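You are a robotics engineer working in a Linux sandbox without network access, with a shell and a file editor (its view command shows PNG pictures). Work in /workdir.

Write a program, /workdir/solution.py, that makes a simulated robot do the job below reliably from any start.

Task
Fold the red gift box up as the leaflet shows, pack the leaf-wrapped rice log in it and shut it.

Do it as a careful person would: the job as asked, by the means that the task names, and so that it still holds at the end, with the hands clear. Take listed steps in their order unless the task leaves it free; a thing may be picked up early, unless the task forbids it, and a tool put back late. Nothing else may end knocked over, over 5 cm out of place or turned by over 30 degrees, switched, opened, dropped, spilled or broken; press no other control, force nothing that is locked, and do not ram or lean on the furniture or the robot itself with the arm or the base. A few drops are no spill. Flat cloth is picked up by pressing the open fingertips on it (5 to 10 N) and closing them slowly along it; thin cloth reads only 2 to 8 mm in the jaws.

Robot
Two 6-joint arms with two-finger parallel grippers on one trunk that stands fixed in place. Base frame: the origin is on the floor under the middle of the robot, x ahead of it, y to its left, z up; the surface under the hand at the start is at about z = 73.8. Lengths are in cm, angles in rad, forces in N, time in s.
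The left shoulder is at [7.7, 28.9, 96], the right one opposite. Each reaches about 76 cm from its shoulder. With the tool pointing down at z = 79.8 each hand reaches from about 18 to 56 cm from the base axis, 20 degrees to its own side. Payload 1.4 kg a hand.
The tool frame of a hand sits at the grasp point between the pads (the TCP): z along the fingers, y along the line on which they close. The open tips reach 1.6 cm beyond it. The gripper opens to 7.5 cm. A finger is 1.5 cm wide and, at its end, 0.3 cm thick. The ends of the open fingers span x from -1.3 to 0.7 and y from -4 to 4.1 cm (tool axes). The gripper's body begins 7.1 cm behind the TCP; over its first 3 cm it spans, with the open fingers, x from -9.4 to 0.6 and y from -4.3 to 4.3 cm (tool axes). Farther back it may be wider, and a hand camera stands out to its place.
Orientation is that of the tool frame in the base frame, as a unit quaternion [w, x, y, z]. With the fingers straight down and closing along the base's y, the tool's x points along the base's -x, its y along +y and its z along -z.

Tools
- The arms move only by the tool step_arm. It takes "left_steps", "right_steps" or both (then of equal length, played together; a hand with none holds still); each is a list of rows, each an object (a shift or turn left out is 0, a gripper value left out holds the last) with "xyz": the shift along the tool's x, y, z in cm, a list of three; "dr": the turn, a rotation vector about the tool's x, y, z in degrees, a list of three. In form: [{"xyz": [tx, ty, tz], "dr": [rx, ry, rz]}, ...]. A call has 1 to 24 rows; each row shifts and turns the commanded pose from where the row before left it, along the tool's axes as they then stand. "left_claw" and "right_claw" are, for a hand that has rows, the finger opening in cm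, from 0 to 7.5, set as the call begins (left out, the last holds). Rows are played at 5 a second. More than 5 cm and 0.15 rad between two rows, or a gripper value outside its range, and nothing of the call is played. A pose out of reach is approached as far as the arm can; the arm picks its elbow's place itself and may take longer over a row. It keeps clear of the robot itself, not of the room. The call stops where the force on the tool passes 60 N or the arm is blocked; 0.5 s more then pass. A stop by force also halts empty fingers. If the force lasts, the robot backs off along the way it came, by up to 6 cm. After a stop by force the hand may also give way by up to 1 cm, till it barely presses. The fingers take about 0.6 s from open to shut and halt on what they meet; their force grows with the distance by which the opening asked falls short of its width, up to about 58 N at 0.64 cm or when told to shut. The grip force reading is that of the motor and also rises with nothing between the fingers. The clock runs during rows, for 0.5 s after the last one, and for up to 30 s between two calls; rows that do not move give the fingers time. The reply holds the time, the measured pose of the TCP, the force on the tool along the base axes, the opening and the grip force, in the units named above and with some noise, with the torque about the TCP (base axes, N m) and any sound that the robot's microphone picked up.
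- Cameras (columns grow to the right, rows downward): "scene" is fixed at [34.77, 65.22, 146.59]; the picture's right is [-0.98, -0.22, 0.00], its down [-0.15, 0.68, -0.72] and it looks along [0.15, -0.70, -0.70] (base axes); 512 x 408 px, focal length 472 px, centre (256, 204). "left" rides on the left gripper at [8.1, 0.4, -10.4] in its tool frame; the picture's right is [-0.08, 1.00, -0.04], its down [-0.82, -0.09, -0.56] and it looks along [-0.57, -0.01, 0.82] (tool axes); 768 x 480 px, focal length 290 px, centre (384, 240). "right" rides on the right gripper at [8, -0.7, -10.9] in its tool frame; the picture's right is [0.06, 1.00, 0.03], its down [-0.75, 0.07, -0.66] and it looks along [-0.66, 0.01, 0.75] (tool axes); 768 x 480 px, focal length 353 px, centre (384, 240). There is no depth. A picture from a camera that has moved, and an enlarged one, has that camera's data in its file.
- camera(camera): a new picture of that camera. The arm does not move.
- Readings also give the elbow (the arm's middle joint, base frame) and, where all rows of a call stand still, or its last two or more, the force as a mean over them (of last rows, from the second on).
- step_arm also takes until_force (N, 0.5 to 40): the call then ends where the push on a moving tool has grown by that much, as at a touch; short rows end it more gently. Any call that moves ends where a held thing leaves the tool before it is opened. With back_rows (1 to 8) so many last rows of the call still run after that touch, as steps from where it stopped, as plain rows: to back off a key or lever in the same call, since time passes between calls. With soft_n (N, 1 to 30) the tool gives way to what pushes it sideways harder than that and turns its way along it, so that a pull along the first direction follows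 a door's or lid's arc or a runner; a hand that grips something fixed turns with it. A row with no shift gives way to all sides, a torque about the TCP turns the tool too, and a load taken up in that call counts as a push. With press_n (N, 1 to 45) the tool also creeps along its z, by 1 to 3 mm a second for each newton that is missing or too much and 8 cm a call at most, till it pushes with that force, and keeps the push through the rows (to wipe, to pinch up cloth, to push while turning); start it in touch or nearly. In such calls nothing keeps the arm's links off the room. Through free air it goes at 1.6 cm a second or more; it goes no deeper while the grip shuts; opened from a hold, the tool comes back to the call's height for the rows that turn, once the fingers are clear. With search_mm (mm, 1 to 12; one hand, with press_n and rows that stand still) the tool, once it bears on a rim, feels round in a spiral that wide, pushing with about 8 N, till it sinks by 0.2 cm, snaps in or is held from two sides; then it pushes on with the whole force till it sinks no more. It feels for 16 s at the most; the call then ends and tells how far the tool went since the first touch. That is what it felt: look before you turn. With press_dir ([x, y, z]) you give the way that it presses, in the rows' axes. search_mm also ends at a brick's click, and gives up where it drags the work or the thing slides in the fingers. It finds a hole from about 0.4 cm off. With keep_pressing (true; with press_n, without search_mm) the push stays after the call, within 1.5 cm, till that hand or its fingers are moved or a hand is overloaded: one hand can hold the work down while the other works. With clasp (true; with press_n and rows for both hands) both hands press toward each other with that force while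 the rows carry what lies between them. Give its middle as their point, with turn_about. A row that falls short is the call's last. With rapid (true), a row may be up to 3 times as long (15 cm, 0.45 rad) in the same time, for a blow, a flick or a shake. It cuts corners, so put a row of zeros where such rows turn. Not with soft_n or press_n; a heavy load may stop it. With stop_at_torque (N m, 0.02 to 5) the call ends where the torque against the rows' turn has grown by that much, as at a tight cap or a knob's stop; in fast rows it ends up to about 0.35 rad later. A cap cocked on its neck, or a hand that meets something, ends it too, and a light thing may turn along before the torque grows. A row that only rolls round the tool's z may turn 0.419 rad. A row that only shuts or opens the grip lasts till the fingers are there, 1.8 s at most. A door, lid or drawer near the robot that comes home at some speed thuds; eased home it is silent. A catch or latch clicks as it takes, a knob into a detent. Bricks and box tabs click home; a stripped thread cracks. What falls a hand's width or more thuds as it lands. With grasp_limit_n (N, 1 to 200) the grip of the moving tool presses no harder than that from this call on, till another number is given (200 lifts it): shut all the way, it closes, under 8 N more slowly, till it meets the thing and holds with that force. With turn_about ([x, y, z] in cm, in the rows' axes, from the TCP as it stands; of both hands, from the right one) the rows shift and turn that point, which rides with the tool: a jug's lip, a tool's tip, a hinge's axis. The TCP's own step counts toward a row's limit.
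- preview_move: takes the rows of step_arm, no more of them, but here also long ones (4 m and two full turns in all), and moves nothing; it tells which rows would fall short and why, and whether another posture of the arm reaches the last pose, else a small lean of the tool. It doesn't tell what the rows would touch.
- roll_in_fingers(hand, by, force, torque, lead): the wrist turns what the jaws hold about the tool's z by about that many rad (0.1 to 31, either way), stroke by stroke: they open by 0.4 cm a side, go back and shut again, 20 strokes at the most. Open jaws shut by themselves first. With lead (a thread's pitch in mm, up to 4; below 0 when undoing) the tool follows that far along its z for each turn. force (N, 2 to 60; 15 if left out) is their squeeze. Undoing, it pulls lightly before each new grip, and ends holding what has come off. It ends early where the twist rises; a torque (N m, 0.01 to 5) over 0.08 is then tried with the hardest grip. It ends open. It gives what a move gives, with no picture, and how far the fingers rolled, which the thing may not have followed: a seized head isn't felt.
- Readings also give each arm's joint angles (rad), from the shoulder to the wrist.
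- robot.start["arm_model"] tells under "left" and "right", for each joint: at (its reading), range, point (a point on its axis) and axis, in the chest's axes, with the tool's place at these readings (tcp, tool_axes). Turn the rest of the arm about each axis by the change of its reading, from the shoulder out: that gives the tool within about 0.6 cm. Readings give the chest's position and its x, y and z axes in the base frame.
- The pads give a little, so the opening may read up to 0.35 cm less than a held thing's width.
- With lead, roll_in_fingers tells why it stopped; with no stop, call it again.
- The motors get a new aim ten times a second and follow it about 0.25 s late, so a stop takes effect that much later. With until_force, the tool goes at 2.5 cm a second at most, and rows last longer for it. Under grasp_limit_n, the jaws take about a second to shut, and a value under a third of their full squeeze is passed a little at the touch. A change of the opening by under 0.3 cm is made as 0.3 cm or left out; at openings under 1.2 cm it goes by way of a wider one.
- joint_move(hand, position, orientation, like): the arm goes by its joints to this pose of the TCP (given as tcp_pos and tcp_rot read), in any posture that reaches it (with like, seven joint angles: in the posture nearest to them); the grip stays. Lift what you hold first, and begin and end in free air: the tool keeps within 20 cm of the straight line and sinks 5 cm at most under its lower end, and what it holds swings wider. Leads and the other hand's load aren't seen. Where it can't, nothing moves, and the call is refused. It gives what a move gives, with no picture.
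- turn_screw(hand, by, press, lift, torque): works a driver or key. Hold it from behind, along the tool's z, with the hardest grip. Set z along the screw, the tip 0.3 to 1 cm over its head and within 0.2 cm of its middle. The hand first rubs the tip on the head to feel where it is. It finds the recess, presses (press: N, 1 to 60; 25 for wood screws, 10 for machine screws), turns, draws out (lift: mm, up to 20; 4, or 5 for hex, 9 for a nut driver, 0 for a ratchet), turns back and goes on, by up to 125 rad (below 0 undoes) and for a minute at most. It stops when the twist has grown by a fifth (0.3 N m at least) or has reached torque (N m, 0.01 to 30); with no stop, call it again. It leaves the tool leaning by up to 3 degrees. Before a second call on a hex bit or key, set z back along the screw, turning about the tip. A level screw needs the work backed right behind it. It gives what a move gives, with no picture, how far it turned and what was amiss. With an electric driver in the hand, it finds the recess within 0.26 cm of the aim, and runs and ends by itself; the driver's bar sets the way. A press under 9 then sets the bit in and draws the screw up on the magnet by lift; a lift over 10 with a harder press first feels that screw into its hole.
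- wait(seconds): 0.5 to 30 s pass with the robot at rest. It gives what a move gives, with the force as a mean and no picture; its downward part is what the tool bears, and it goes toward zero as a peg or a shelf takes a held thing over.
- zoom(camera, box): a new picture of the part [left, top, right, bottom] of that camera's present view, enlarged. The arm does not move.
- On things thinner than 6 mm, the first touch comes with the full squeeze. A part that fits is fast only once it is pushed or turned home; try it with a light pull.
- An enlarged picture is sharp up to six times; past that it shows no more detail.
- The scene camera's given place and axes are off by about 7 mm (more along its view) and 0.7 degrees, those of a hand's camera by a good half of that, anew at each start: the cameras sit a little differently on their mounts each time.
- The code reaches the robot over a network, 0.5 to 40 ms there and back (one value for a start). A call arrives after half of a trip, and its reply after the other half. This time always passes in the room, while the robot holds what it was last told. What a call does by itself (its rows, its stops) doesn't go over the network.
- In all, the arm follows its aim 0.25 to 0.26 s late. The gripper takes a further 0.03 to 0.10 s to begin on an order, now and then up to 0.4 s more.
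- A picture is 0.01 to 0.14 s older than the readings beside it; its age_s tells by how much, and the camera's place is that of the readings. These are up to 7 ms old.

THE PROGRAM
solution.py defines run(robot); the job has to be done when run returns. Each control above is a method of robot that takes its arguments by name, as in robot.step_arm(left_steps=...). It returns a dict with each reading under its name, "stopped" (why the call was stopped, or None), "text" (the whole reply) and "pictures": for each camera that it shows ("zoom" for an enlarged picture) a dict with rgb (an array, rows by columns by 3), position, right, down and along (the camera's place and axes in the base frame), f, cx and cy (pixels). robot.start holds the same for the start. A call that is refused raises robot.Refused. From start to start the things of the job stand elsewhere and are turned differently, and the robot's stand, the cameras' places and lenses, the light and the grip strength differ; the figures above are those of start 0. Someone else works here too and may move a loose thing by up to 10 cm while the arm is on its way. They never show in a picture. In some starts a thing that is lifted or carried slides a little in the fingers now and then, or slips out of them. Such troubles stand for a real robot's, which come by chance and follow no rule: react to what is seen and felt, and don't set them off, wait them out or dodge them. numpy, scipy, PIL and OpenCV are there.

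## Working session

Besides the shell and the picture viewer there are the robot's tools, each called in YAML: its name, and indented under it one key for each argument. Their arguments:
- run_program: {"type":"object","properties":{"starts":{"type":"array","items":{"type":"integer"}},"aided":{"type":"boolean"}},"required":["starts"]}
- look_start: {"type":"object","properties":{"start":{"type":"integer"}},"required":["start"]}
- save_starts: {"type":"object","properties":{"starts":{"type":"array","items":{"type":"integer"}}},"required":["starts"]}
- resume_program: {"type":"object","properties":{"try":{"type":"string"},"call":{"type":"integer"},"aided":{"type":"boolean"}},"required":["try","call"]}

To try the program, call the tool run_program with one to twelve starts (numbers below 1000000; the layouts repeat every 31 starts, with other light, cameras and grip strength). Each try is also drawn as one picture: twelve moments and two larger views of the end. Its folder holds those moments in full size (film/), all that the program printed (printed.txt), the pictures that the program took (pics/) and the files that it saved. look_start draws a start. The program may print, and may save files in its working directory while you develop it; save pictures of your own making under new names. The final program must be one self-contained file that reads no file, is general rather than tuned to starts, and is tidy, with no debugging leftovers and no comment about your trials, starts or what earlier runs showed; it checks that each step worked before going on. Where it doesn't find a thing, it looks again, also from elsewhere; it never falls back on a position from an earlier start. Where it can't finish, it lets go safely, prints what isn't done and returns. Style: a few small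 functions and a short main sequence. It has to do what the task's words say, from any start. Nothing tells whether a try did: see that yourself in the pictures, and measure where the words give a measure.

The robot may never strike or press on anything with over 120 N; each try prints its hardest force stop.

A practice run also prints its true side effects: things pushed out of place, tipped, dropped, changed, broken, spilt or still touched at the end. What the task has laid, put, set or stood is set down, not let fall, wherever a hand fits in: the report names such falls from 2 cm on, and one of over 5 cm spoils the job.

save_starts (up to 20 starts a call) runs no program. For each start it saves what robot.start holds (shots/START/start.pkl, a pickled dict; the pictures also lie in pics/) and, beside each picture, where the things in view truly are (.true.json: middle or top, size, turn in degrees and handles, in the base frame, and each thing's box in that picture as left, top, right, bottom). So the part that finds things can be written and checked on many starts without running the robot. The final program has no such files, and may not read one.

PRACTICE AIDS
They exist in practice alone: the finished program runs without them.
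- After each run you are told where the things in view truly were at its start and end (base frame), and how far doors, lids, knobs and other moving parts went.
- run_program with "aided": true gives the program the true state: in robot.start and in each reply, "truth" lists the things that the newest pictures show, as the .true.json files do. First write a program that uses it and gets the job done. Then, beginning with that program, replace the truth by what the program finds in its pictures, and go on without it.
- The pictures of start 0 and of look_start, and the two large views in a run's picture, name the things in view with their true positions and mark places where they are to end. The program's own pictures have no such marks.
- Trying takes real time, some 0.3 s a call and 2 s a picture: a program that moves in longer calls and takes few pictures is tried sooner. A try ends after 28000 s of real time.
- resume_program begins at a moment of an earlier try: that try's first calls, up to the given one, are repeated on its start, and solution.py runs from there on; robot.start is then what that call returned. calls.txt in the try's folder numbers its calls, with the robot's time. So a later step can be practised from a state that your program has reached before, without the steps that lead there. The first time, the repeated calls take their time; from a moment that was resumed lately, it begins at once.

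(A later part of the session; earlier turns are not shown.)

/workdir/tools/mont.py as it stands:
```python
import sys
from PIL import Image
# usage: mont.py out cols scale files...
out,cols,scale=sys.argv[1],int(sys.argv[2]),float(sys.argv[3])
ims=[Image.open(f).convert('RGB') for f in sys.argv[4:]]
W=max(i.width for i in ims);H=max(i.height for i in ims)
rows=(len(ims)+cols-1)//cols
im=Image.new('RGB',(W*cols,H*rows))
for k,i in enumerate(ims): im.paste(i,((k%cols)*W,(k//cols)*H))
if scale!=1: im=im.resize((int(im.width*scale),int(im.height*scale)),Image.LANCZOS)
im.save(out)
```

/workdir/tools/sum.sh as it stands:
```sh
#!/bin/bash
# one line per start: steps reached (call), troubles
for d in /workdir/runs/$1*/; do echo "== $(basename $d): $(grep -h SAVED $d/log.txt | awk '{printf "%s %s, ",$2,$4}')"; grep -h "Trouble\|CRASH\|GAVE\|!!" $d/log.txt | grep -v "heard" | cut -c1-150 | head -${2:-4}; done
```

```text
truly, parts that move: red gift box back wall turns from 90 (shut) to 0 (open) degrees: -0 at the start, -0.2 to 145.7 on the way, 91.3 at the end; red gift box left back ear turns from 90 (shut) to 0 (open) degrees: -0 at the start, -10.4 to 169.4 on the way, 89.5 at the end; red gift box lid turns from 90 (shut) to 0 (open) degrees: 0 at the start, -52.5 to 91.1 on the way, 91.1 at the end; red gift box left lid wing turns from 90 (shut) to 0 (open) degrees: 0 at the start, 0 to 163.1 on the way, 95 at the end; red gift box left outer wall turns from 90 (shut) to 0 (open) degrees: -0 at the start, -0.1 to 90.6 on the way, 89.6 at the end; red gift box left wall top turns from 90 (shut) to 0 (open) degrees: -0 at the start, -0 to 102.7 on the way, 95.1 at the end; red gift box tuck flap turns from 90 (shut) to 0 (open) degrees: 0 at the start, -0.1 to 114.5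 on the way, 88.4 at the end; red gift box right back ear turns from 90 (shut) to 0 (open) degrees: -0 at the start, -10.4 to 164.9 on the way, 89.5 at the end

start 12: the program ran to its end; ended at 1152 s after 738 calls; force stops 0; side effects: none; picture: runs/107_start12/film.png
truly, at the start (base frame, cm): red gift box middle [45.3, 14.3, 74.3], turned -17.0 degrees; leaf-wrapped rice log middle [67.2, -3.7, 76.4], turned 162.0 degrees; red gift box inside top [45.5, 14.7, 74.4], turned -17.0 degrees; glass with sweet milk middle [31.7, -39.8, 78.5], turned -69.0 degrees; red gift box left inner wall middle [28.1, 19.7, 74.3], turned to -0.0 degrees (shut 90.0, open 0.0); red gift box left wall top middle [31.0, 18.8, 74.3], turned to -0.0 degrees (shut 90.0, open 0.0); red gift box left outer wall middle [33.9, 17.8, 74.3], turned to -0.0 degrees (shut 90.0, open 0.0); red gift box left front ear middle [32.5, 10.1, 74.3], turned to -0.0 degrees (shut 90.0, open 0.0); red gift box left back ear middle [37.1, 25.0, 74.3], turned to -0.0 degrees (shut 90.0, open 0.0); filter chamber middle [45.3, -32.1, 77.0], turned -112.0 degrees; red gift box front wall middle [43.0, 6.7, 74.3], turned to -0.0 degrees (shut 90.0, open 0.0); red gift box left lid wing middle [40.2, 32.5, 74.3], turned to 0.0 degrees (shut 90.0, open 0.0); red gift box back wall middle [47.7, 21.9, 74.3], turned to -0.0 degrees (shut 90.0, open 0.0); coffee serving tray middle [47.5, -61.7, 75.4], turned -41.0 degrees; red gift box lid middle [50.0, 29.4, 74.3], turned to 0.0 degrees (shut 90.0, open 0.0); filter plate middle [58.2, -43.4, 75.3], turned -44.0 degrees
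truly, at the end (base frame, cm): glass with sweet milk middle [31.7, -39.8, 78.5], turned -69.0 degrees; red gift box left wall top middle [40.6, 11.9, 80.0], turned to 93.4 degrees (shut 90.0, open 0.0); red gift box left outer wall middle [40.6, 12.1, 77.2], turned to 89.6 degrees (shut 90.0, open 0.0); red gift box left lid wing middle [40.5, 11.0, 77.7], turned to 96.7 degrees (shut 90.0, open 0.0); red gift box left inner wall middle [40.6, 11.6, 77.2], turned to 85.9 degrees (shut 90.0, open 0.0); red gift box right wall top middle [40.4, -5.9, 80.0], turned to 94.4 degrees (shut 90.0, open 0.0); filter chamber middle [45.3, -32.1, 77.0], turned -112.0 degrees; red gift box right outer wall middle [40.4, -6.1, 77.2], turned to 89.5 degrees (shut 90.0, open 0.0); red gift box right lid wing middle [40.4, -5.1, 77.7], turned to 94.8 degrees (shut 90.0, open 0.0); red gift box right inner wall middle [40.4, -5.6, 77.2], turned to 84.9 degrees (shut 90.0, open 0.0); red gift box lid middle [40.5, 3.0, 79.8], turned to 91.2 degrees (shut 90.0, open 0.0); red gift box front wall middle [35.4, 3.0, 77.1], turned to 89.2 degrees (shut 90.0, open 0.0); red gift box back wall middle [45.5, 2.9, 77.2], turned to 91.2 degrees (shut 90.0, open 0.0); filter plate middle [58.2, -43.4, 75.3], turned -44.0 degrees
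truly, parts that move: red gift box left inner wall turns from 90 (shut) to 0 (open) degrees: -0 at the start, -0.3 to 106.2 on the way, 85.9 at the end; red gift box left wall top turns from 90 (shut) to 0 (open) degrees: -0 at the start, -0.2 to 95.1 on the way, 93.4 at the end; red gift box left outer wall turns from 90 (shut) to 0 (open) degrees: -0 at the start, -0.1 to 90.6 on the way, 89.6 at the end; red gift box left front ear turns from 90 (shut) to 0 (open) degrees: -0 at the start, -26.2 to 172 on the way, 89.7 at the end; red gift box left back ear turns from 90 (shut) to 0 (open) degrees: -0 at the start, -7.2 to 170.6 on the way, 89.7 at the end; red gift box front wall turns from 90 (shut) to 0 (open) degrees: -0 at the start, -0 to 148.6 on the way, 89.2 at the end; red gift box left lid wing turns from 90 (shut) to 0 (open) degrees: 0 at the start, -0.3 to 166.9 on the way, 96.7 at the end; red gift box back wall turns from 90 (shut) to 0 (open) degrees: -0 at the start, -0.4 to 144.4 on the way, 91.2 at the end

start 27: the program ran to its end; ended at 1464 s after 920 calls; force stops 0; side effects: none; picture: runs/107_start27/film.png
truly, at the start (base frame, cm): red gift box middle [55.3, 8.5, 73.6], turned 121.0 degrees; leaf-wrapped rice log middle [67.9, -16.1, 75.6], turned 73.0 degrees; red gift box inside top [55.0, 8.3, 73.7], turned 121.0 degrees; red gift box right back ear middle [42.9, 13.9, 73.6], turned to -0.0 degrees (shut 90.0, open 0.0); red gift box right lid wing middle [36.3, 9.1, 73.6], turned to -0.0 degrees (shut 90.0, open 0.0); red gift box right inner wall middle [45.9, 23.9, 73.6], turned to -0.0 degrees (shut 90.0, open 0.0); red gift box right wall top middle [47.5, 21.3, 73.6], turned to -0.0 degrees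 (shut 90.0, open 0.0); red gift box right outer wall middle [49.1, 18.7, 73.6], turned to 0.0 degrees (shut 90.0, open 0.0); red gift box lid middle [41.8, 0.3, 73.6], turned to -0.0 degrees (shut 90.0, open 0.0); red gift box back wall middle [48.5, 4.4, 73.6], turned to -0.0 degrees (shut 90.0, open 0.0); glass with sweet milk middle [47.7, -47.3, 77.3], turned -102.0 degrees; red gift box right front ear middle [56.2, 22.0, 73.6], turned to 0.0 degrees (shut 90.0, open 0.0); red gift box tuck flap middle [35.4, -3.6, 73.5], turned to 0.0 degrees (shut 90.0, open 0.0); red gift box front wall middle [62.1, 12.6, 73.6], turned to -0.0 degrees (shut 90.0, open 0.0); red gift box left lid wing middle [47.1, -8.6, 73.6], turned to -0.0 degrees (shut 90.0, open 0.0); filter chamber middle [57.2, -42.3, 75.9], turned -85.0 degrees
truly, at the end (base frame, cm): red gift box left wall top middle [47.5, 10.9, 79.2], turned to 93.7 degrees (shut 90.0, open 0.0); red gift box right wall top middle [46.4, -6.8, 79.2], turned to 94.8 degrees (shut 90.0, open 0.0); red gift box left outer wall middle [47.5, 11.1, 76.4], turned to 89.5 degrees (shut 90.0, open 0.0); red gift box left lid wing middle [47.4, 10.0, 76.9], turned to 96.6 degrees (shut 90.0, open 0.0); red gift box left inner wall middle [47.5, 10.6, 76.4], turned to 85.6 degrees (shut 90.0, open 0.0); red gift box right outer wall middle [46.4, -7.0, 76.4], turned to 89.6 degrees (shut 90.0, open 0.0); red gift box right inner wall middle [46.4, -6.5, 76.4], turned to 84.4 degrees (shut 90.0, open 0.0); red gift box front wall middle [41.8, 2.4, 76.4], turned to 89.3 degrees (shut 90.0, open 0.0); red gift box tuck flap middle [42.0, 2.4, 76.3], turned to 88.0 degrees (shut 90.0, open 0.0); red gift box lid middle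 [46.9, 2.1, 79.0], turned to 91.5 degrees (shut 90.0, open 0.0); glass with sweet milk middle [47.7, -47.3, 77.3], turned -102.0 degrees; red gift box back wall middle [52.0, 1.7, 76.4], turned to 90.9 degrees (shut 90.0, open 0.0); filter chamber middle [57.2, -42.3, 75.9], turned -85.0 degrees
truly, parts that move: red gift box right back ear turns from 90 (shut) to 0 (open) degrees: -0 at the start, -10.6 to 162.2 on the way, 89.5 at the end; red gift box right lid wing turns from 90 (shut) to 0 (open) degrees: -0 at the start, -0.9 to 164.6 on the way, 95.2 at the end; red gift box right inner wall turns from 90 (shut) to 0 (open) degrees: -0 at the start, -0 to 106.5 on the way, 84.4 at the end; red gift box right wall top turns from 90 (shut) to 0 (open) degrees: -0 at the start, -3.3 to 100.4 on the way, 94.8 at the end; red gift box right outer wall turns from 90 (shut) to 0 (open) degrees: 0 at the start, -0.4 to 90.5 on the way, 89.6 at the end; red gift box lid turns from 90 (shut) to 0 (open) degrees: -0 at the start, -52 to 91.5 on the way, 91.5 at the end; red gift box back wall turns from 90 (shut) to 0 (open) degrees: -0 at the start, -0.1 to 145.8 on the way, 90.9 at the end; red gift box right front ear turns from 90 (shut) to 0 (open) degrees: 0 at the start, -24.4 to 172 on the way, 89.4 at the end

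start 20: the program ran to its end; ended at 1049 s after 649 calls; force stops 0; side effects: none; picture: runs/107_start20/film.png
truly, at the start (base frame, cm): red gift box middle [42.4, 15.8, 74.8], turned -119.0 degrees; leaf-wrapped rice log middle [57.2, -12.5, 76.9], turned -154.0 degrees; red gift box inside top [42.7, 15.6, 74.9], turned -119.0 degrees; glass with sweet milk middle [29.7, -47.6, 78.8], turned -42.0 degrees; filter chamber middle [35.6, -34.4, 77.3], turned -39.0 degrees; red gift box front wall middle [35.5, 19.7, 74.8], turned to -0.0 degrees (shut 90.0, open 0.0); red gift box left front ear middle [41.0, 29.2, 74.8], turned to -0.0 degrees (shut 90.0, open 0.0); red gift box right front ear middle [30.2, 10.0, 74.8], turned to -0.0 degrees (shut 90.0, open 0.0); filter plate middle [46.8, -46.9, 75.7], turned -144.0 degrees; red gift box left outer wall middle [48.2, 26.2, 74.8], turned to -0.0 degrees (shut 90.0, open 0.0); red gift box left wall top middle [49.7, 28.9, 74.8], turned to -0.0 degrees (shut 90.0, open 0.0); red gift box right outer wall middle [36.5, 5.4, 74.8], turned to -0.0 degrees (shut 90.0, open 0.0); red gift box left inner wall middle [51.2, 31.5, 74.8], turned to -0.0 degrees (shut 90.0, open 0.0); red gift box right wall top middle [35.0, 2.7, 74.8], turned to -0.0 degrees (shut 90.0, open 0.0); red gift box back wall middle [49.3, 11.9, 74.8], turned to -0.0 degrees (shut 90.0, open 0.0); red gift box left back ear middle [54.6, 21.6, 74.8], turned to -0.0 degrees (shut 90.0, open 0.0)
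truly, at the end (base frame, cm): red gift box middle [41.8, 3.4, 74.8], turned -90.0 degrees; leaf-wrapped rice log middle [49.3, 0.7, 76.9], turned 180.0 degrees; red gift box inside top [42.2, 3.4, 74.9], turned -90.0 degrees; filter chamber middle [35.6, -34.4, 77.3], turned -39.0 degrees; red gift box left wall top middle [41.8, 12.2, 80.4], turned to 94.2 degrees (shut 90.0, open 0.0); red gift box left lid wing middle [49.2, 13.7, 85.0], turned to 0.2 degrees (shut 90.0, open 0.0); red gift box left outer wall middle [41.8, 12.5, 77.6], turned to 89.6 degrees (shut 90.0, open 0.0); red gift box left inner wall middle [41.8, 12.0, 77.6], turned to 85.1 degrees (shut 90.0, open 0.0); red gift box right wall top middle [41.7, -5.5, 80.4], turned to 94.9 degrees (shut 90.0, open 0.0); red gift box right lid wing middle [49.0, -7.1, 85.1], turned to 0.6 degrees (shut 90.0, open 0.0); glass with sweet milk middle [29.7, -47.6, 78.8], turned -42.0 degrees; red gift box tuck flap middle [51.9, 3.3, 91.9], turned to 10.1 degrees (shut 90.0, open 0.0); red gift box right outer wall middle [41.7, -5.7, 77.6], turned to 89.6 degrees (shut 90.0, open 0.0); red gift box front wall middle [36.7, 3.4, 77.6], turned to 91.0 degrees (shut 90.0, open 0.0); red gift box right inner wall middle [41.7, -5.2, 77.6], turned to 84.4 degrees (shut 90.0, open 0.0); red gift box lid middle [49.0, 3.3, 84.9], turned to -26.1 degrees (shut 90.0, open 0.0)
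truly, parts that move: red gift box front wall turns from 90 (shut) to 0 (open) degrees: -0 at the start, -0 to 147 on the way, 91 at the end; red gift box left front ear turns from 90 (shut) to 0 (open) degrees: -0 at the start, -21.4 to 172 on the way, 89.6 at the end; red gift box right front ear turns from 90 (shut) to 0 (open) degrees: -0 at the start, -21.4 to 172 on the way, 89.5 at the end; red gift box left outer wall turns from 90 (shut) to 0 (open) degrees: -0 at the start, -0.8 to 90.7 on the way, 89.6 at the end; red gift box left wall top turns from 90 (shut) to 0 (open) degrees: -0 at the start, -3.8 to 101.2 on the way, 94.2 at the end; red gift box right outer wall turns from 90 (shut) to 0 (open) degrees: -0 at the start, -0.1 to 90.5 on the way, 89.6 at the end; red gift box left inner wall turns from 90 (shut) to 0 (open) degrees: -0 at the start, -0.1 to 106.7 on the way, 85.1 at the end; red gift box right wall top turns from 90 (shut) to 0 (open) degrees: -0 at the start, -0.1 to 103.2 on the way, 94.9 at the end

start 22: the program ran to its end; ended at 1322 s after 780 calls; force stops 0; side effects: none; picture: runs/107_start22/film.png
truly, at the start (base frame, cm): red gift box middle [51.3, 6.0, 73.9], turned 127.0 degrees; leaf-wrapped rice log middle [68.3, -17.3, 76.0], turned -110.0 degrees; red gift box inside top [51.0, 5.8, 74.0], turned 127.0 degrees; glass with sweet milk middle [35.3, -44.1, 77.9], turned -139.0 degrees; red gift box right back ear middle [38.4, 10.1, 73.9], turned to -0.0 degrees (shut 90.0, open 0.0); red gift box right lid wing middle [32.4, 4.6, 73.9], turned to -0.0 degrees (shut 90.0, open 0.0); red gift box right inner wall middle [40.3, 20.4, 73.9], turned to -0.0 degrees (shut 90.0, open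 0.0); red gift box right wall top middle [42.2, 18.0, 73.9], turned to -0.0 degrees (shut 90.0, open 0.0); red gift box right outer wall middle [44.0, 15.5, 73.9], turned to -0.0 degrees (shut 90.0, open 0.0); red gift box back wall middle [45.0, 1.2, 73.9], turned to -0.0 degrees (shut 90.0, open 0.0); red gift box right front ear middle [50.7, 19.6, 73.9], turned to -0.0 degrees (shut 90.0, open 0.0); red gift box lid middle [38.8, -3.6, 73.9], turned to -0.0 degrees (shut 90.0, open 0.0); filter chamber middle [46.6, -36.0, 76.4], turned -132.0 degrees; red gift box tuck flap middle [32.8, -8.2, 73.9], turned to 0.0 degrees (shut 90.0, open 0.0); coffee serving tray middle [42.4, -65.7, 74.9], turned -49.0 degrees; filter plate middle [53.4, -44.0, 74.8], turned -96.0 degrees
truly, at the end (base frame, cm): red gift box left wall top middle [40.6, 11.4, 79.5], turned to 93.2 degrees (shut 90.0, open 0.0); red gift box left outer wall middle [40.6, 11.6, 76.7], turned to 89.5 degrees (shut 90.0, open 0.0); red gift box left lid wing middle [40.6, 10.5, 77.2], turned to 95.6 degrees (shut 90.0, open 0.0); red gift box left inner wall middle [40.6, 11.1, 76.7], turned to 86.1 degrees (shut 90.0, open 0.0); glass with sweet milk middle [35.3, -44.1, 77.9], turned -139.0 degrees; red gift box right wall top middle [41.2, -6.4, 79.5], turned to 94.6 degrees (shut 90.0, open 0.0); filter chamber middle [46.6, -36.0, 76.4], turned -132.0 degrees; red gift box right outer wall middle [41.2, -6.6, 76.7], turned to 89.5 degrees (shut 90.0, open 0.0); red gift box right lid wing middle [41.1, -5.5, 77.2], turned to 95.6 degrees (shut 90.0, open 0.0); red gift box right inner wall middle [41.2, -6.1, 76.7], turned to 84.7 degrees (shut 90.0, open 0.0); red gift box lid middle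 [40.9, 2.5, 79.3], turned to 91.1 degrees (shut 90.0, open 0.0); red gift box front wall middle [35.8, 2.3, 76.7], turned to 89.1 degrees (shut 90.0, open 0.0); red gift box tuck flap middle [36.0, 2.3, 76.6], turned to 88.5 degrees (shut 90.0, open 0.0); red gift box back wall middle [45.9, 2.7, 76.7], turned to 91.3 degrees (shut 90.0, open 0.0); filter plate middle [53.4, -44.0, 74.8], turned -96.0 degrees
truly, parts that move: red gift box right back ear turns from 90 (shut) to 0 (open) degrees: -0 at the start, -11.5 to 167.1 on the way, 89.5 at the end; red gift box right lid wing turns from 90 (shut) to 0 (open) degrees: -0 at the start, -0 to 165.3 on the way, 95.6 at the end; red gift box right inner wall turns from 90 (shut) to 0 (open) degrees: -0 at the start, -0 to 105.1 on the way, 84.7 at the end; red gift box right wall top turns from 90 (shut) to 0 (open) degrees: -0 at the start, -1.1 to 103.2 on the way, 94.6 at the end; red gift box right outer wall turns from 90 (shut) to 0 (open) degrees: -0 at the start, -0.1 to 90.5 on the way, 89.5 at the end; red gift box back wall turns from 90 (shut) to 0 (open) degrees: -0 at the start, -1.1 to 146.2 on the way, 91.3 at the end; red gift box right front ear turns from 90 (shut) to 0 (open) degrees: -0 at the start, -20.9 to 172 on the way, 89.5 at the end; red gift box lid turns from 90 (shut) to 0 (open) degrees: -0 at the start, -50.1 to 91.1 on the way, 91.1 at the end

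start 23: the program ran to its end; ended at 1409 s after 803 calls; force stops 0; side effects: none; picture: runs/107_start23/film.png
truly, at the start (base frame, cm): red gift box middle [53.6, 9.0, 73.9], turned 19.0 degrees; leaf-wrapped rice log middle [56.5, -16.2, 75.9], turned 44.0 degrees; red gift box inside top [53.4, 9.4, 74.0], turned 19.0 degrees; red gift box left lid wing middle [38.6, 20.7, 73.9], turned to -0.0 degrees (shut 90.0, open 0.0); red gift box left back ear middle [40.6, 12.8, 73.9], turned to -0.0 degrees (shut 90.0, open 0.0); red gift box lid middle [48.4, 23.9, 73.9], turned to -0.0 degrees (shut 90.0, open 0.0); red gift box back wall middle [51.0, 16.5, 73.9], turned to -0.0 degrees (shut 90.0, open 0.0); red gift box left outer wall middle [42.3, 5.1, 73.9], turned to -0.0 degrees (shut 90.0, open 0.0); red gift box tuck flap middle [46.0, 31.1, 73.8], turned to 0.0 degrees (shut 90.0, open 0.0); red gift box left wall top middle [39.4, 4.1, 73.9], turned to -0.0 degrees (shut 90.0, open 0.0); red gift box left inner wall middle [36.5, 3.1, 73.9], turned to -0.0 degrees (shut 90.0, open 0.0); filter chamber middle [45.9, -48.0, 76.6], turned -91.0 degrees; red gift box right lid wing middle [58.2, 27.4, 73.9], turned to -0.0 degrees (shut 90.0, open 0.0); red gift box left front ear middle [45.6, -1.9, 73.9], turned to -0.0 degrees (shut 90.0, open 0.0); glass with sweet milk middle [40.6, -61.5, 78.2], turned -123.0 degrees; red gift box right back ear middle [61.5, 20.0, 73.9], turned to -0.0 degrees (shut 90.0, open 0.0)
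truly, at the end (base frame, cm): red gift box middle [40.6, 3.8, 73.8], turned -94.0 degrees; red gift box left wall top middle [41.1, 12.6, 79.5], turned to 93.0 degrees (shut 90.0, open 0.0); red gift box left outer wall middle [41.2, 12.9, 76.7], turned to 89.5 degrees (shut 90.0, open 0.0); red gift box left lid wing middle [41.1, 11.8, 77.2], turned to 96.0 degrees (shut 90.0, open 0.0); red gift box left inner wall middle [41.1, 12.4, 76.7], turned to 86.3 degrees (shut 90.0, open 0.0); red gift box right wall top middle [40.0, -5.1, 79.5], turned to 95.1 degrees (shut 90.0, open 0.0); red gift box lid middle [40.6, 3.8, 79.3], turned to 91.2 degrees (shut 90.0, open 0.0); red gift box front wall middle [35.4, 4.1, 76.7], turned to 89.2 degrees (shut 90.0, open 0.0); red gift box tuck flap middle [35.6, 4.1, 76.6], turned to 88.4 degrees (shut 90.0, open 0.0); red gift box right outer wall middle [40.0, -5.3, 76.7], turned to 89.6 degrees (shut 90.0, open 0.0); red gift box right lid wing middle [40.0, -4.2, 77.2], turned to 96.4 degrees (shut 90.0, open 0.0); red gift box right inner wall middle [40.0, -4.8, 76.7], turned to 84.2 degrees (shut 90.0, open 0.0); red gift box back wall middle [45.6, 3.5, 76.7], turned to 91.2 degrees (shut 90.0, open 0.0); filter chamber middle [45.9, -48.0, 76.6], turned -91.0 degrees
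truly, parts that move: red gift box left lid wing turns from 90 (shut) to 0 (open) degrees: -0 at the start, -0 to 164.8 on the way, 96 at the end; red gift box left back ear turns from 90 (shut) to 0 (open) degrees: -0 at the start, -14.9 to 162.8 on the way, 89.5 at the end; red gift box lid turns from 90 (shut) to 0 (open) degrees: -0 at the start, -54.8 to 91.2 on the way, 91.2 at the end; red gift box back wall turns from 90 (shut) to 0 (open) degrees: -0 at the start, -0.2 to 147.8 on the way, 91.2 at the end; red gift box left outer wall turns from 90 (shut) to 0 (open) degrees: -0 at the start, -0.2 to 90.6 on the way, 89.5 at the end; red gift box tuck flap turns from 90 (shut) to 0 (open) degrees: 0 at the start, 0 to 129.8 on the way, 88.4 at the end; red gift box left wall top turns from 90 (shut) to 0 (open) degrees: -0 at the start, -2.2 to 100.4 on the way, 93 at the end; red gift box left inner wall turns from 90 (shut) to 0 (open) degrees: -0 at the start, -0.4 to 107.5 on the way, 86.3 at the end

start 24: the program ran to its end; ended at 1448 s after 864 calls; force stops 0; side effects: none; picture: runs/107_start24/film.png
truly, at the start (base frame, cm): red gift box middle [46.8, 22.2, 73.3], turned -48.0 degrees; leaf-wrapped rice log middle [56.7, -19.7, 75.4], turned -175.0 degrees; red gift box inside top [47.1, 22.5, 73.4], turned -48.0 degrees; red gift box left front ear middle [33.6, 25.3, 73.3], turned to -0.0 degrees (shut 90.0, open 0.0); red gift box left outer wall middle [38.8, 31.2, 73.3], turned to -0.0 degrees (shut 90.0, open 0.0); red gift box front wall middle [40.9, 17.0, 73.3], turned to -0.0 degrees (shut 90.0, open 0.0); glass with sweet milk middle [35.2, -38.9, 77.0], turned -148.0 degrees; red gift box left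 wall top middle [36.8, 33.5, 73.3], turned to -0.0 degrees (shut 90.0, open 0.0); red gift box left inner wall middle [34.8, 35.7, 73.3], turned to -0.0 degrees (shut 90.0, open 0.0); red gift box left back ear middle [45.2, 35.7, 73.3], turned to -0.0 degrees (shut 90.0, open 0.0); filter chamber middle [45.3, -36.5, 75.7], turned -142.0 degrees; red gift box back wall middle [52.7, 27.5, 73.3], turned to -0.0 degrees (shut 90.0, open 0.0); red gift box right front ear middle [48.3, 8.8, 73.3], turned to -0.0 degrees (shut 90.0, open 0.0); red gift box right outer wall middle [54.7, 13.3, 73.3], turned to 0.0 degrees (shut 90.0, open 0.0); red gift box left lid wing middle [51.7, 40.6, 73.3], turned to -0.0 degrees (shut 90.0, open 0.0); red gift box right wall top middle [56.8, 11.0, 73.3], turned to -0.0 degrees (shut 90.0, open 0.0)
truly, at the end (base frame, cm): red gift box middle [39.2, 2.7, 73.3], turned -95.0 degrees; red gift box left wall top middle [40.1, 11.5, 79.0], turned to 93.9 degrees (shut 90.0, open 0.0); glass with sweet milk middle [35.2, -38.9, 77.0], turned -148.0 degrees; red gift box left outer wall middle [40.1, 11.8, 76.1], turned to 89.5 degrees (shut 90.0, open 0.0); red gift box left lid wing middle [40.0, 10.7, 76.7], turned to 96.6 degrees (shut 90.0, open 0.0); red gift box left inner wall middle [40.0, 11.2, 76.2], turned to 85.4 degrees (shut 90.0, open 0.0); red gift box right wall top middle [38.4, -6.1, 79.0], turned to 95.0 degrees (shut 90.0, open 0.0); red gift box right outer wall middle [38.4, -6.4, 76.1], turned to 89.6 degrees (shut 90.0, open 0.0); filter chamber middle [45.3, -36.5, 75.7], turned -142.0 degrees; red gift box right lid wing middle [38.5, -5.4, 76.6], turned to 94.3 degrees (shut 90.0, open 0.0); red gift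 box right inner wall middle [38.5, -5.9, 76.2], turned to 84.2 degrees (shut 90.0, open 0.0); red gift box lid middle [39.2, 2.7, 78.8], turned to 91.2 degrees (shut 90.0, open 0.0); red gift box front wall middle [34.1, 3.2, 76.1], turned to 89.3 degrees (shut 90.0, open 0.0); red gift box tuck flap middle [34.3, 3.1, 76.0], turned to 88.3 degrees (shut 90.0, open 0.0); red gift box back wall middle [44.3, 2.2, 76.1], turned to 91.2 degrees (shut 90.0, open 0.0); filter plate middle [53.9, -41.6, 74.1], turned -57.0 degrees
truly, parts that move: red gift box left front ear turns from 90 (shut) to 0 (open) degrees: -0 at the start, -22.2 to 172 on the way, 89.5 at the end; red gift box left outer wall turns from 90 (shut) to 0 (open) degrees: -0 at the start, -1.9 to 90.6 on the way, 89.5 at the end; red gift box front wall turns from 90 (shut) to 0 (open) degrees: -0 at the start, -0 to 147.3 on the way, 89.3 at the end; red gift box left wall top turns from 90 (shut) to 0 (open) degrees: -0 at the start, -4.9 to 96.2 on the way, 93.9 at the end; red gift box left inner wall turns from 90 (shut) to 0 (open) degrees: -0 at the start, -0.4 to 108.1 on the way, 85.4 at the end; red gift box left back ear turns from 90 (shut) to 0 (open) degrees: -0 at the start, -9 to 166.8 on the way, 89.5 at the end; red gift box back wall turns from 90 (shut) to 0 (open) degrees: -0 at the start, -0.4 to 145.3 on the way, 91.2 at the end; red gift box right front ear turns from 90 (shut) to 0 (open) degrees: -0 at the start, -22.2 to 172 on the way, 89.5 at the end

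start 25: the program ran to its end; ended at 1332 s after 840 calls; force stops 0; side effects: none; picture: runs/107_start25/film.png
truly, at the start (base frame, cm): red gift box middle [40.6, 5.2, 73.9], turned -103.0 degrees; leaf-wrapped rice log middle [63.2, -14.6, 76.0], turned 40.0 degrees; red gift box inside top [40.9, 5.1, 74.0], turned -103.0 degrees; red gift box front wall middle [32.8, 6.9, 73.9], turned to -0.0 degrees (shut 90.0, open 0.0); red gift box left front ear middle [35.4, 17.7, 73.9], turned to -0.0 degrees (shut 90.0, open 0.0); filter chamber middle [45.2, -48.2, 76.5], turned -132.0 degrees; glass with sweet milk middle [46.0, -58.7, 78.0], turned -140.0 degrees; red gift box left outer wall middle [43.2, 16.8, 73.9], turned to -0.0 degrees (shut 90.0, open 0.0); red gift box right front ear middle [30.5, -3.9, 73.9], turned to -0.0 degrees (shut 90.0, open 0.0); red gift box left wall top middle [43.9, 19.8, 73.9], turned to -0.0 degrees (shut 90.0, open 0.0); red gift box right outer wall middle [37.9, -6.5, 73.9], turned to -0.0 degrees (shut 90.0, open 0.0); red gift box left inner wall middle [44.5, 22.8, 73.9], turned to -0.0 degrees (shut 90.0, open 0.0); red gift box back wall middle [48.3, 3.4, 73.9], turned to -0.0 degrees (shut 90.0, open 0.0); red gift box left back ear middle [50.6, 14.3, 73.9], turned to -0.0 degrees (shut 90.0, open 0.0); red gift box right wall top middle [37.2, -9.5, 73.9], turned to -0.0 degrees (shut 90.0, open 0.0); red gift box right back ear middle [45.7, -7.3, 73.9], turned to -0.0 degrees (shut 90.0, open 0.0)
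truly, at the end (base frame, cm): red gift box left wall top middle [40.7, 12.8, 79.5], turned to 94.1 degrees (shut 90.0, open 0.0); red gift box left outer wall middle [40.6, 13.0, 76.7], turned to 89.5 degrees (shut 90.0, open 0.0); red gift box left lid wing middle [40.6, 12.0, 77.2], turned to 94.1 degrees (shut 90.0, open 0.0); red gift box left inner wall middle [40.7, 12.5, 76.7], turned to 85.2 degrees (shut 90.0, open 0.0); red gift box right wall top middle [41.3, -5.0, 79.5], turned to 94.3 degrees (shut 90.0, open 0.0); red gift box lid middle [41.0, 3.9, 79.3], turned to 91.1 degrees (shut 90.0, open 0.0); red gift box right outer wall middle [41.3, -5.2, 76.7], turned to 89.5 degrees (shut 90.0, open 0.0); red gift box front wall middle [35.9, 3.7, 76.7], turned to 89.1 degrees (shut 90.0, open 0.0); red gift box tuck flap middle [36.1, 3.7, 76.6], turned to 88.5 degrees (shut 90.0, open 0.0); red gift box right lid wing middle [41.3, -4.2, 77.2], turned to 94.7 degrees (shut 90.0, open 0.0); red gift box right inner wall middle [41.3, -4.7, 76.7], turned to 85.0 degrees (shut 90.0, open 0.0); red gift box back wall middle [46.0, 4.1, 76.7], turned to 91.3 degrees (shut 90.0, open 0.0); filter chamber middle [45.2, -48.2, 76.5], turned -132.0 degrees
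truly, parts that move: red gift box front wall turns from 90 (shut) to 0 (open) degrees: -0 at the start, -0 to 148 on the way, 89.1 at the end; red gift box left front ear turns from 90 (shut) to 0 (open) degrees: -0 at the start, -24.2 to 172 on the way, 89.4 at the end; red gift box left outer wall turns from 90 (shut) to 0 (open) degrees: -0 at the start, -0.1 to 90.5 on the way, 89.5 at the end; red gift box right front ear turns from 90 (shut) to 0 (open) degrees: -0 at the start, -24.2 to 172 on the way, 89.4 at the end; red gift box left wall top turns from 90 (shut) to 0 (open) degrees: -0 at the start, -0 to 103 on the way, 94.1 at the end; red gift box right outer wall turns from 90 (shut) to 0 (open) degrees: -0 at the start, -0.1 to 90.5 on the way, 89.5 at the end; red gift box left inner wall turns from 90 (shut) to 0 (open) degrees: -0 at the start, -0 to 106.6 on the way, 85.2 at the end; red gift box back wall turns from 90 (shut) to 0 (open) degrees: -0 at the start, -0.2 to 146.6 on the way, 91.3 at the end
```

```bash
cd /workdir; tools/sum.sh 107 3 | sed 's/set_up.*fold_flaps/../' | cut -c1-170; for s in 29 7; do grep "log" runs/107_start$s/log.txt | head -5| cut -c1-110; done; echo; grep -h "log\|grip" runs/107_start20/log.txt | cut -c1-200 | head -20
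```

```text
== 107_start12: .. 698, shut 738, 
   pry front 9 143 |7.02 -1.13 t-1.1 F23 g6 |5.18 -0.78 t56.9 F9 g5    !! 201 stopped in row 4 (left hand): the held thing left the tool; the commande
== 107_start16: .. 641, shut 681, 
== 107_start20: set_up 73, lay_ready 168, raise_front 223, raise_back 288, face_front 299, lift_sides 338, fold_ears 378, roll_left 472, roll_right 557, 
Trouble in pack: the log is not in sight
Trouble in pack: the log is not in sight
Trouble in pack: the log is not in sight
== 107_start22: .. 740, shut 780, 
   !! 52 stopped in row 19 (right hand): the held thing left the tool; the commanded pose is now th stopped in row 19 (right hand): the held thing lef
   !! 70 stopped in row 18 (right hand): the held thing left the tool; the commanded pose is now th stopped in row 18 (right hand): the held thing lef
   !! 699 stopped in row 1 (left hand): the held thing left the tool; the commanded pose is now the  stopped in row 1 (left hand): the held thing left
== 107_start23: .. 763, shut 803, 
   pry tuck 6 60 |6.80 -0.89 t-0.8 F23 g5 |4.83 -0.55 t40.7 F10 g5    !! 265 stopped in row 4 (left hand): the held thing left the tool; the commanded
   !! 516 stopped in row 1 (left hand): the held thing left the tool; the commanded pose is now the  stopped in row 1 (left hand): the held thing left
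== 107_start24: .. 824, shut 864, 
   !! 425  left hand oor: row 1 (row 1: the arm would meet the robot's body; short by 1.1 cm and 0.017 rad)
   !! 441  left hand oor: row 1 (row 1: the arm would meet the robot's body; short by 1.1 cm and 0.017 rad)
Trouble in pack: the log is out of reach
== 107_start25: .. 800, shut 840, 
   pry front 15 143 |5.26 -0.10 t-1.0 F7 g4 |5.03 -0.25 t57.1 F11 g6    !! 192 stopped in row 4 (left hand): the held thing left the tool; the command
Trouble in pack: the log is out of reach
Trouble in pack: the log is out of reach
== 107_start27: .. 823, shut 920, 
   !! 67 stopped in row 13 (right hand): the held thing left the tool; the commanded pose is now th stopped in row 13 (right hand): the held thing lef
   !! 477 stopped in row 1 (left hand): the held thing left the tool; the commanded pose is now the  stopped in row 1 (left hand): the held thing left
Trouble in pack: the log is out of reach
== 107_start29: 
Trouble in set_up: the log is out of reach
Trouble in set_up: the log is out of reach
Trouble in set_up: the log is out of reach
== 107_start7: 
Trouble in set_up: the log is out of reach
Trouble in set_up: the log is out of reach
Trouble in set_up: the log is out of reach
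log miss [-10.66  -9.09  -2.25] log [72.3, -10.6, 75.4] t0
   log False [-0.9  -0.25 -0.01] 0.92
   log True [ 1.96 -0.05 -3.13] 0.89
   log False [-1.85 -0.26  3.13] 0.92
   log False [-0.03  0.17  0.01] 0.92
log miss [ -2.6  -18.03   0.53] log [67.1, -1.6, 77.2] t0
   log False [-0.16  0.03  0.  ] 0.92
   log True [0. 0. 0.] 0
   log False [-0.1   0.08  0.  ] 0.92
   log True [0. 0. 0.] 0

log miss [ 6.84 -7.33 -1.35] log [57.2, -12.5, 76.9] t0
   log False [-0.    0.07 -0.  ] 0.93
   log True [ 0.13 -0.05  0.  ] 0.84
log miss [-0.61 -0.68 -0.04] log [64.2, -19.0, 76.9] t0
   log False [-1.23 -0.58 -0.01] 0.86
   log True [-0.48  1.49  0.3 ] 0.65
   log False [ 0.8  -1.51 -0.27] 0.88
   log False [-0.22  0.11 -0.03] 0.87
   log True [0.44 1.1  0.06] 0.66
gripped 4.27/3.3
#601 carried 4.27/2.9 log [63.2, -19.2, 80.2] t2 tip [ 62.53 -19.63   4.99] aim [ 63.6  -19.48   6.91] F [ 1. -0. -4.] box [42.1, 3.0, 74.8] 0 t0 
#605 carried 4.27/3.4 log [42.4, 3.0, 85.6] t2 tip [41.94  3.31 10.78] aim [42.38  4.1  11.67] F [-3. -1. -2.] box [35.2, 15.8, 74.8] -27 t0 B=90
#608 carried 4.30/3.6 log [42.8, 3.5, 76.9] t0 tip [42.4   3.84  1.91] aim [42.1   3.61  0.88] F [-1. -1.  3.] box [34.1, 18.6, 74.8] -29 t0 lid=-26
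Trouble in pack: the log is not in sight
   at [('pack', 1613), ('spot_log', 882)]
Trouble in pack: the log is not in sight
   at [('pack', 1612), ('until', 1455), ('<lambda>', 1611), ('spot_log', 882)]
Trouble in pack: the log is not in sight
   at [('pack', 1612), ('until', 1455), ('<lambda>', 1611), ('spot_log', 882)]
```

```bash
cd /workdir && for s in 16 12 27 22 23 24 25; do echo == $s $(grep -h "log True" runs/107_start$s/log.txt | sed 's/ *log True//; s/  */ /g' | tr '\n' ';') $(grep -h "slid\|gripped\|carried" runs/107_start$s/log.txt | sed 's/ tip.*//; s/#[0-9]* //; s/carried //' | tr '\n' ';'); done
```

```text
== 16 [0.04 0.16 0.01] 0.88; [-0.03 -0.1 -0.01] 0.86; slid 0 5.1;gripped 4.45/8.2;4.45/7.7 log [60.7, -18.2, 78.9] t2;4.45/7.5 log [41.8, 2.1, 84.4] t2;4.45/8.2 log [42.0, 2.3, 75.5] t0;
== 12 [-0.04 0.2 -0.04] 0.84; [0.11 0.3 0.02] 0.83; [-1.09 0.64 0.03] 0.67; [0.21 0.34 0.01] 0.53; slid 1 4.8;slid 0 5.0;slid 0 5.1;gripped 4.42/4.7;4.40/4.2 log [61.8, -19.0, 80.0] t1;4.40/4.6 log [41.2, 2.5, 85.6] t2;4.40/4.7 log [41.7, 2.9, 76.6] t0;
== 27 [ 0.18 -0.02 0.01] 0.9; [-0.55 0.39 0.02] 0.88; [0. 0. 0.] 0; [0. 0. 0.] 0; [0. 0. 0.] 0; [0. 0. 0.] 0; [0. 0. 0.] 0; [0. 0. 0.] 0; [0. 0. 0.] 0; [0. 0. 0.] 0; [ 0.3 0.39 -0.05] 0.92; slid 0 5.1;slid 0 5.1;gripped 4.45/4.3;4.45/4.4 log [66.6, -19.6, 79.3] t2;4.45/4.2 log [44.4, 3.4, 85.1] t3;4.45/3.9 log [44.7, 3.6, 75.8] t0;
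== 22 [ 1.45 -0.39 0. ] 0.92; [ 0.14 -0.31 -0.03] 0.92; [ 0.62 0.36 -0.08] 0.86; slid 0 5.1;slid 0 5.1;gripped 4.39/7.5;4.39/7.9 log [62.9, -19.5, 78.7] t2;4.39/7.5 log [41.5, 2.1, 84.7] t2;4.39/8.0 log [41.7, 2.2, 76.1] t1;
== 23 [ 0.27 -0.29 -0.02] 0.92; [-0.13 -0.29 0.02] 0.84; slid 0 5.0;gripped 4.48/4.4;4.41/5.0 log [61.7, -19.2, 77.7] t8;4.41/5.0 log [42.6, 2.8, 83.6] t2;4.41/4.7 log [43.4, 3.5, 76.1] t0;
== 24 [0.01 0.24 0.03] 0.87; [ 0.11 -0.33 -0.02] 0.87; [0.02 0.42 0.07] 0.45; [-0.17 0.18 0.07] 0.47; [-0.06 0.27 0.09] 0.42; [-0.19 0.1 0.07] 0.46; [-0.23 0.1 0.07] 0.48; [-0.17 -0.06 0.03] 0.65; slid 0 5.1;slid 0 5.1;gripped 4.18/4.3;4.18/5.0 log [60.7, -20.6, 79.0] t1;4.18/4.7 log [40.6, 1.7, 84.6] t2;4.18/4.8 log [41.1, 2.1, 75.6] t0;
== 25 [-0.34 0.4 0.01] 0.81; [-0.02 -0.04 0.01] 0.86; [0. 0. 0.] 0; [0. 0. 0.] 0; [0. 0. 0.] 0; [0. 0. 0.] 0; [0. 0. 0.] 0; [0. 0. 0.] 0; [0. 0. 0.] 0; [0. 0. 0.] 0; [-0.04 0.8 0.07] 0.84; slid 0 5.1;slid 0 5.0;gripped 4.24/6.3;4.24/5.4 log [63.1, -18.2, 79.8] t1;4.24/5.3 log [41.5, 2.9, 85.3] t2;4.26/6.0 log [41.9, 3.2, 76.1] t0;
```

```bash
cd /workdir && ls runs/107_start7/pics/*right.png | sed -n 4,9p | tr '\n' ' '; ls runs/107_start29/pics/*right.png | sed -n 4,9p | tr '\n' ' '; ls runs/107_start20/pics/*.png | tail -62 | head -24 | xargs -n1 basename | tr '\n' ' '; cat tools/pc.py; grep -n "def table_map" -A10 dev/b_flat.py
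```

```text
runs/107_start7/pics/031_right.png runs/107_start7/pics/034_right.png runs/107_start7/pics/036_right.png runs/107_start7/pics/039_right.png runs/107_start7/pics/041_right.png runs/107_start7/pics/055_right.png runs/107_start29/pics/032_right.png runs/107_start29/pics/034_right.png runs/107_start29/pics/037_right.png runs/107_start29/pics/039_right.png runs/107_start29/pics/041_right.png runs/107_start29/pics/055_right.png 589_left.png 595_left.png 596_right.png 597_zoom.png 601_left.png 605_left.png 606_right.png 607_zoom.png 617_left.png 618_right.png 619_zoom.png 620_scene.png 621_scene.png 622_left.png 623_right.png 624_scene.png 625_scene.png 626_left.png 627_right.png 628_scene.png 629_scene.png 630_left.png 631_right.png 633_right.png """pc.py RUN_startS cols scale call... -> /tmp/m.png of the pictures taken at these calls"""
import os,sys,subprocess
d='/workdir/runs/%s/'%sys.argv[1]
calls=[l.split() for l in open(d+'calls.txt')]
pics=sorted((f for f in os.listdir(d+'pics') if f.endswith('.png') and not f.startswith('000')),key=lambda f:int(f.split('_')[0]))
cc=[int(c[0]) for c in calls if c[3] in('camera','zoom')]
m=dict(zip(cc[::-1],pics[::-1]))
subprocess.run(['python3','/workdir/tools/mont.py','/tmp/m.png',sys.argv[2],sys.argv[3]]+[d+'pics/'+m[int(c)] for c in sys.argv[4:]])
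35:def table_map(view, height=0.0, cell=0.5):
36-    """The picture spread over the table, with the place of each cell."""
37-    x, y = np.meshgrid(np.arange(-5, 100, cell), np.arange(-55, 70, cell), indexing="ij")
38-    cells = np.stack([x, y, np.full_like(x, height)], -1)
39-    return view.colours(view.project(cells)), cells
40-
41-
42-def card_evidence(view):
43-    """For each cell of the table's map: 1 where it looks like card, -1 like table, 0 like neither."""
44-    colours, cells = table_map(view)
45-    red = np.nan_to_num(redness(colours))
```

```bash
cd /workdir && sed -n 595,612p runs/107_start20/calls.txt | tr '\n' ';'; python3 tools/pc.py 107_start20 3 0.8 601 605 608; cp /tmp/m.png /tmp/m1.png; python3 tools/mont.py /tmp/m2.png 2 0.6 $(ls runs/107_start7/pics/*right.png | sed -n 10p) $(ls runs/107_start29/pics/*right.png | sed -n 10p)
```

```text
595 979.1 s step_arm;596 979.1 s camera;597 982.7 s step_arm;598 985.4 s step_arm;599 987.1 s step_arm;600 987.1 s camera;601 987.2 s zoom;602 992.6 s step_arm;603 995.1 s step_arm;604 995.1 s camera;605 995.1 s zoom;606 997.6 s step_arm;607 997.7 s camera;608 997.7 s zoom;609 998.6 s step_arm;610 1000.3 s step_arm;611 1003.3 s step_arm;612 1004.0 s joint_move;
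```

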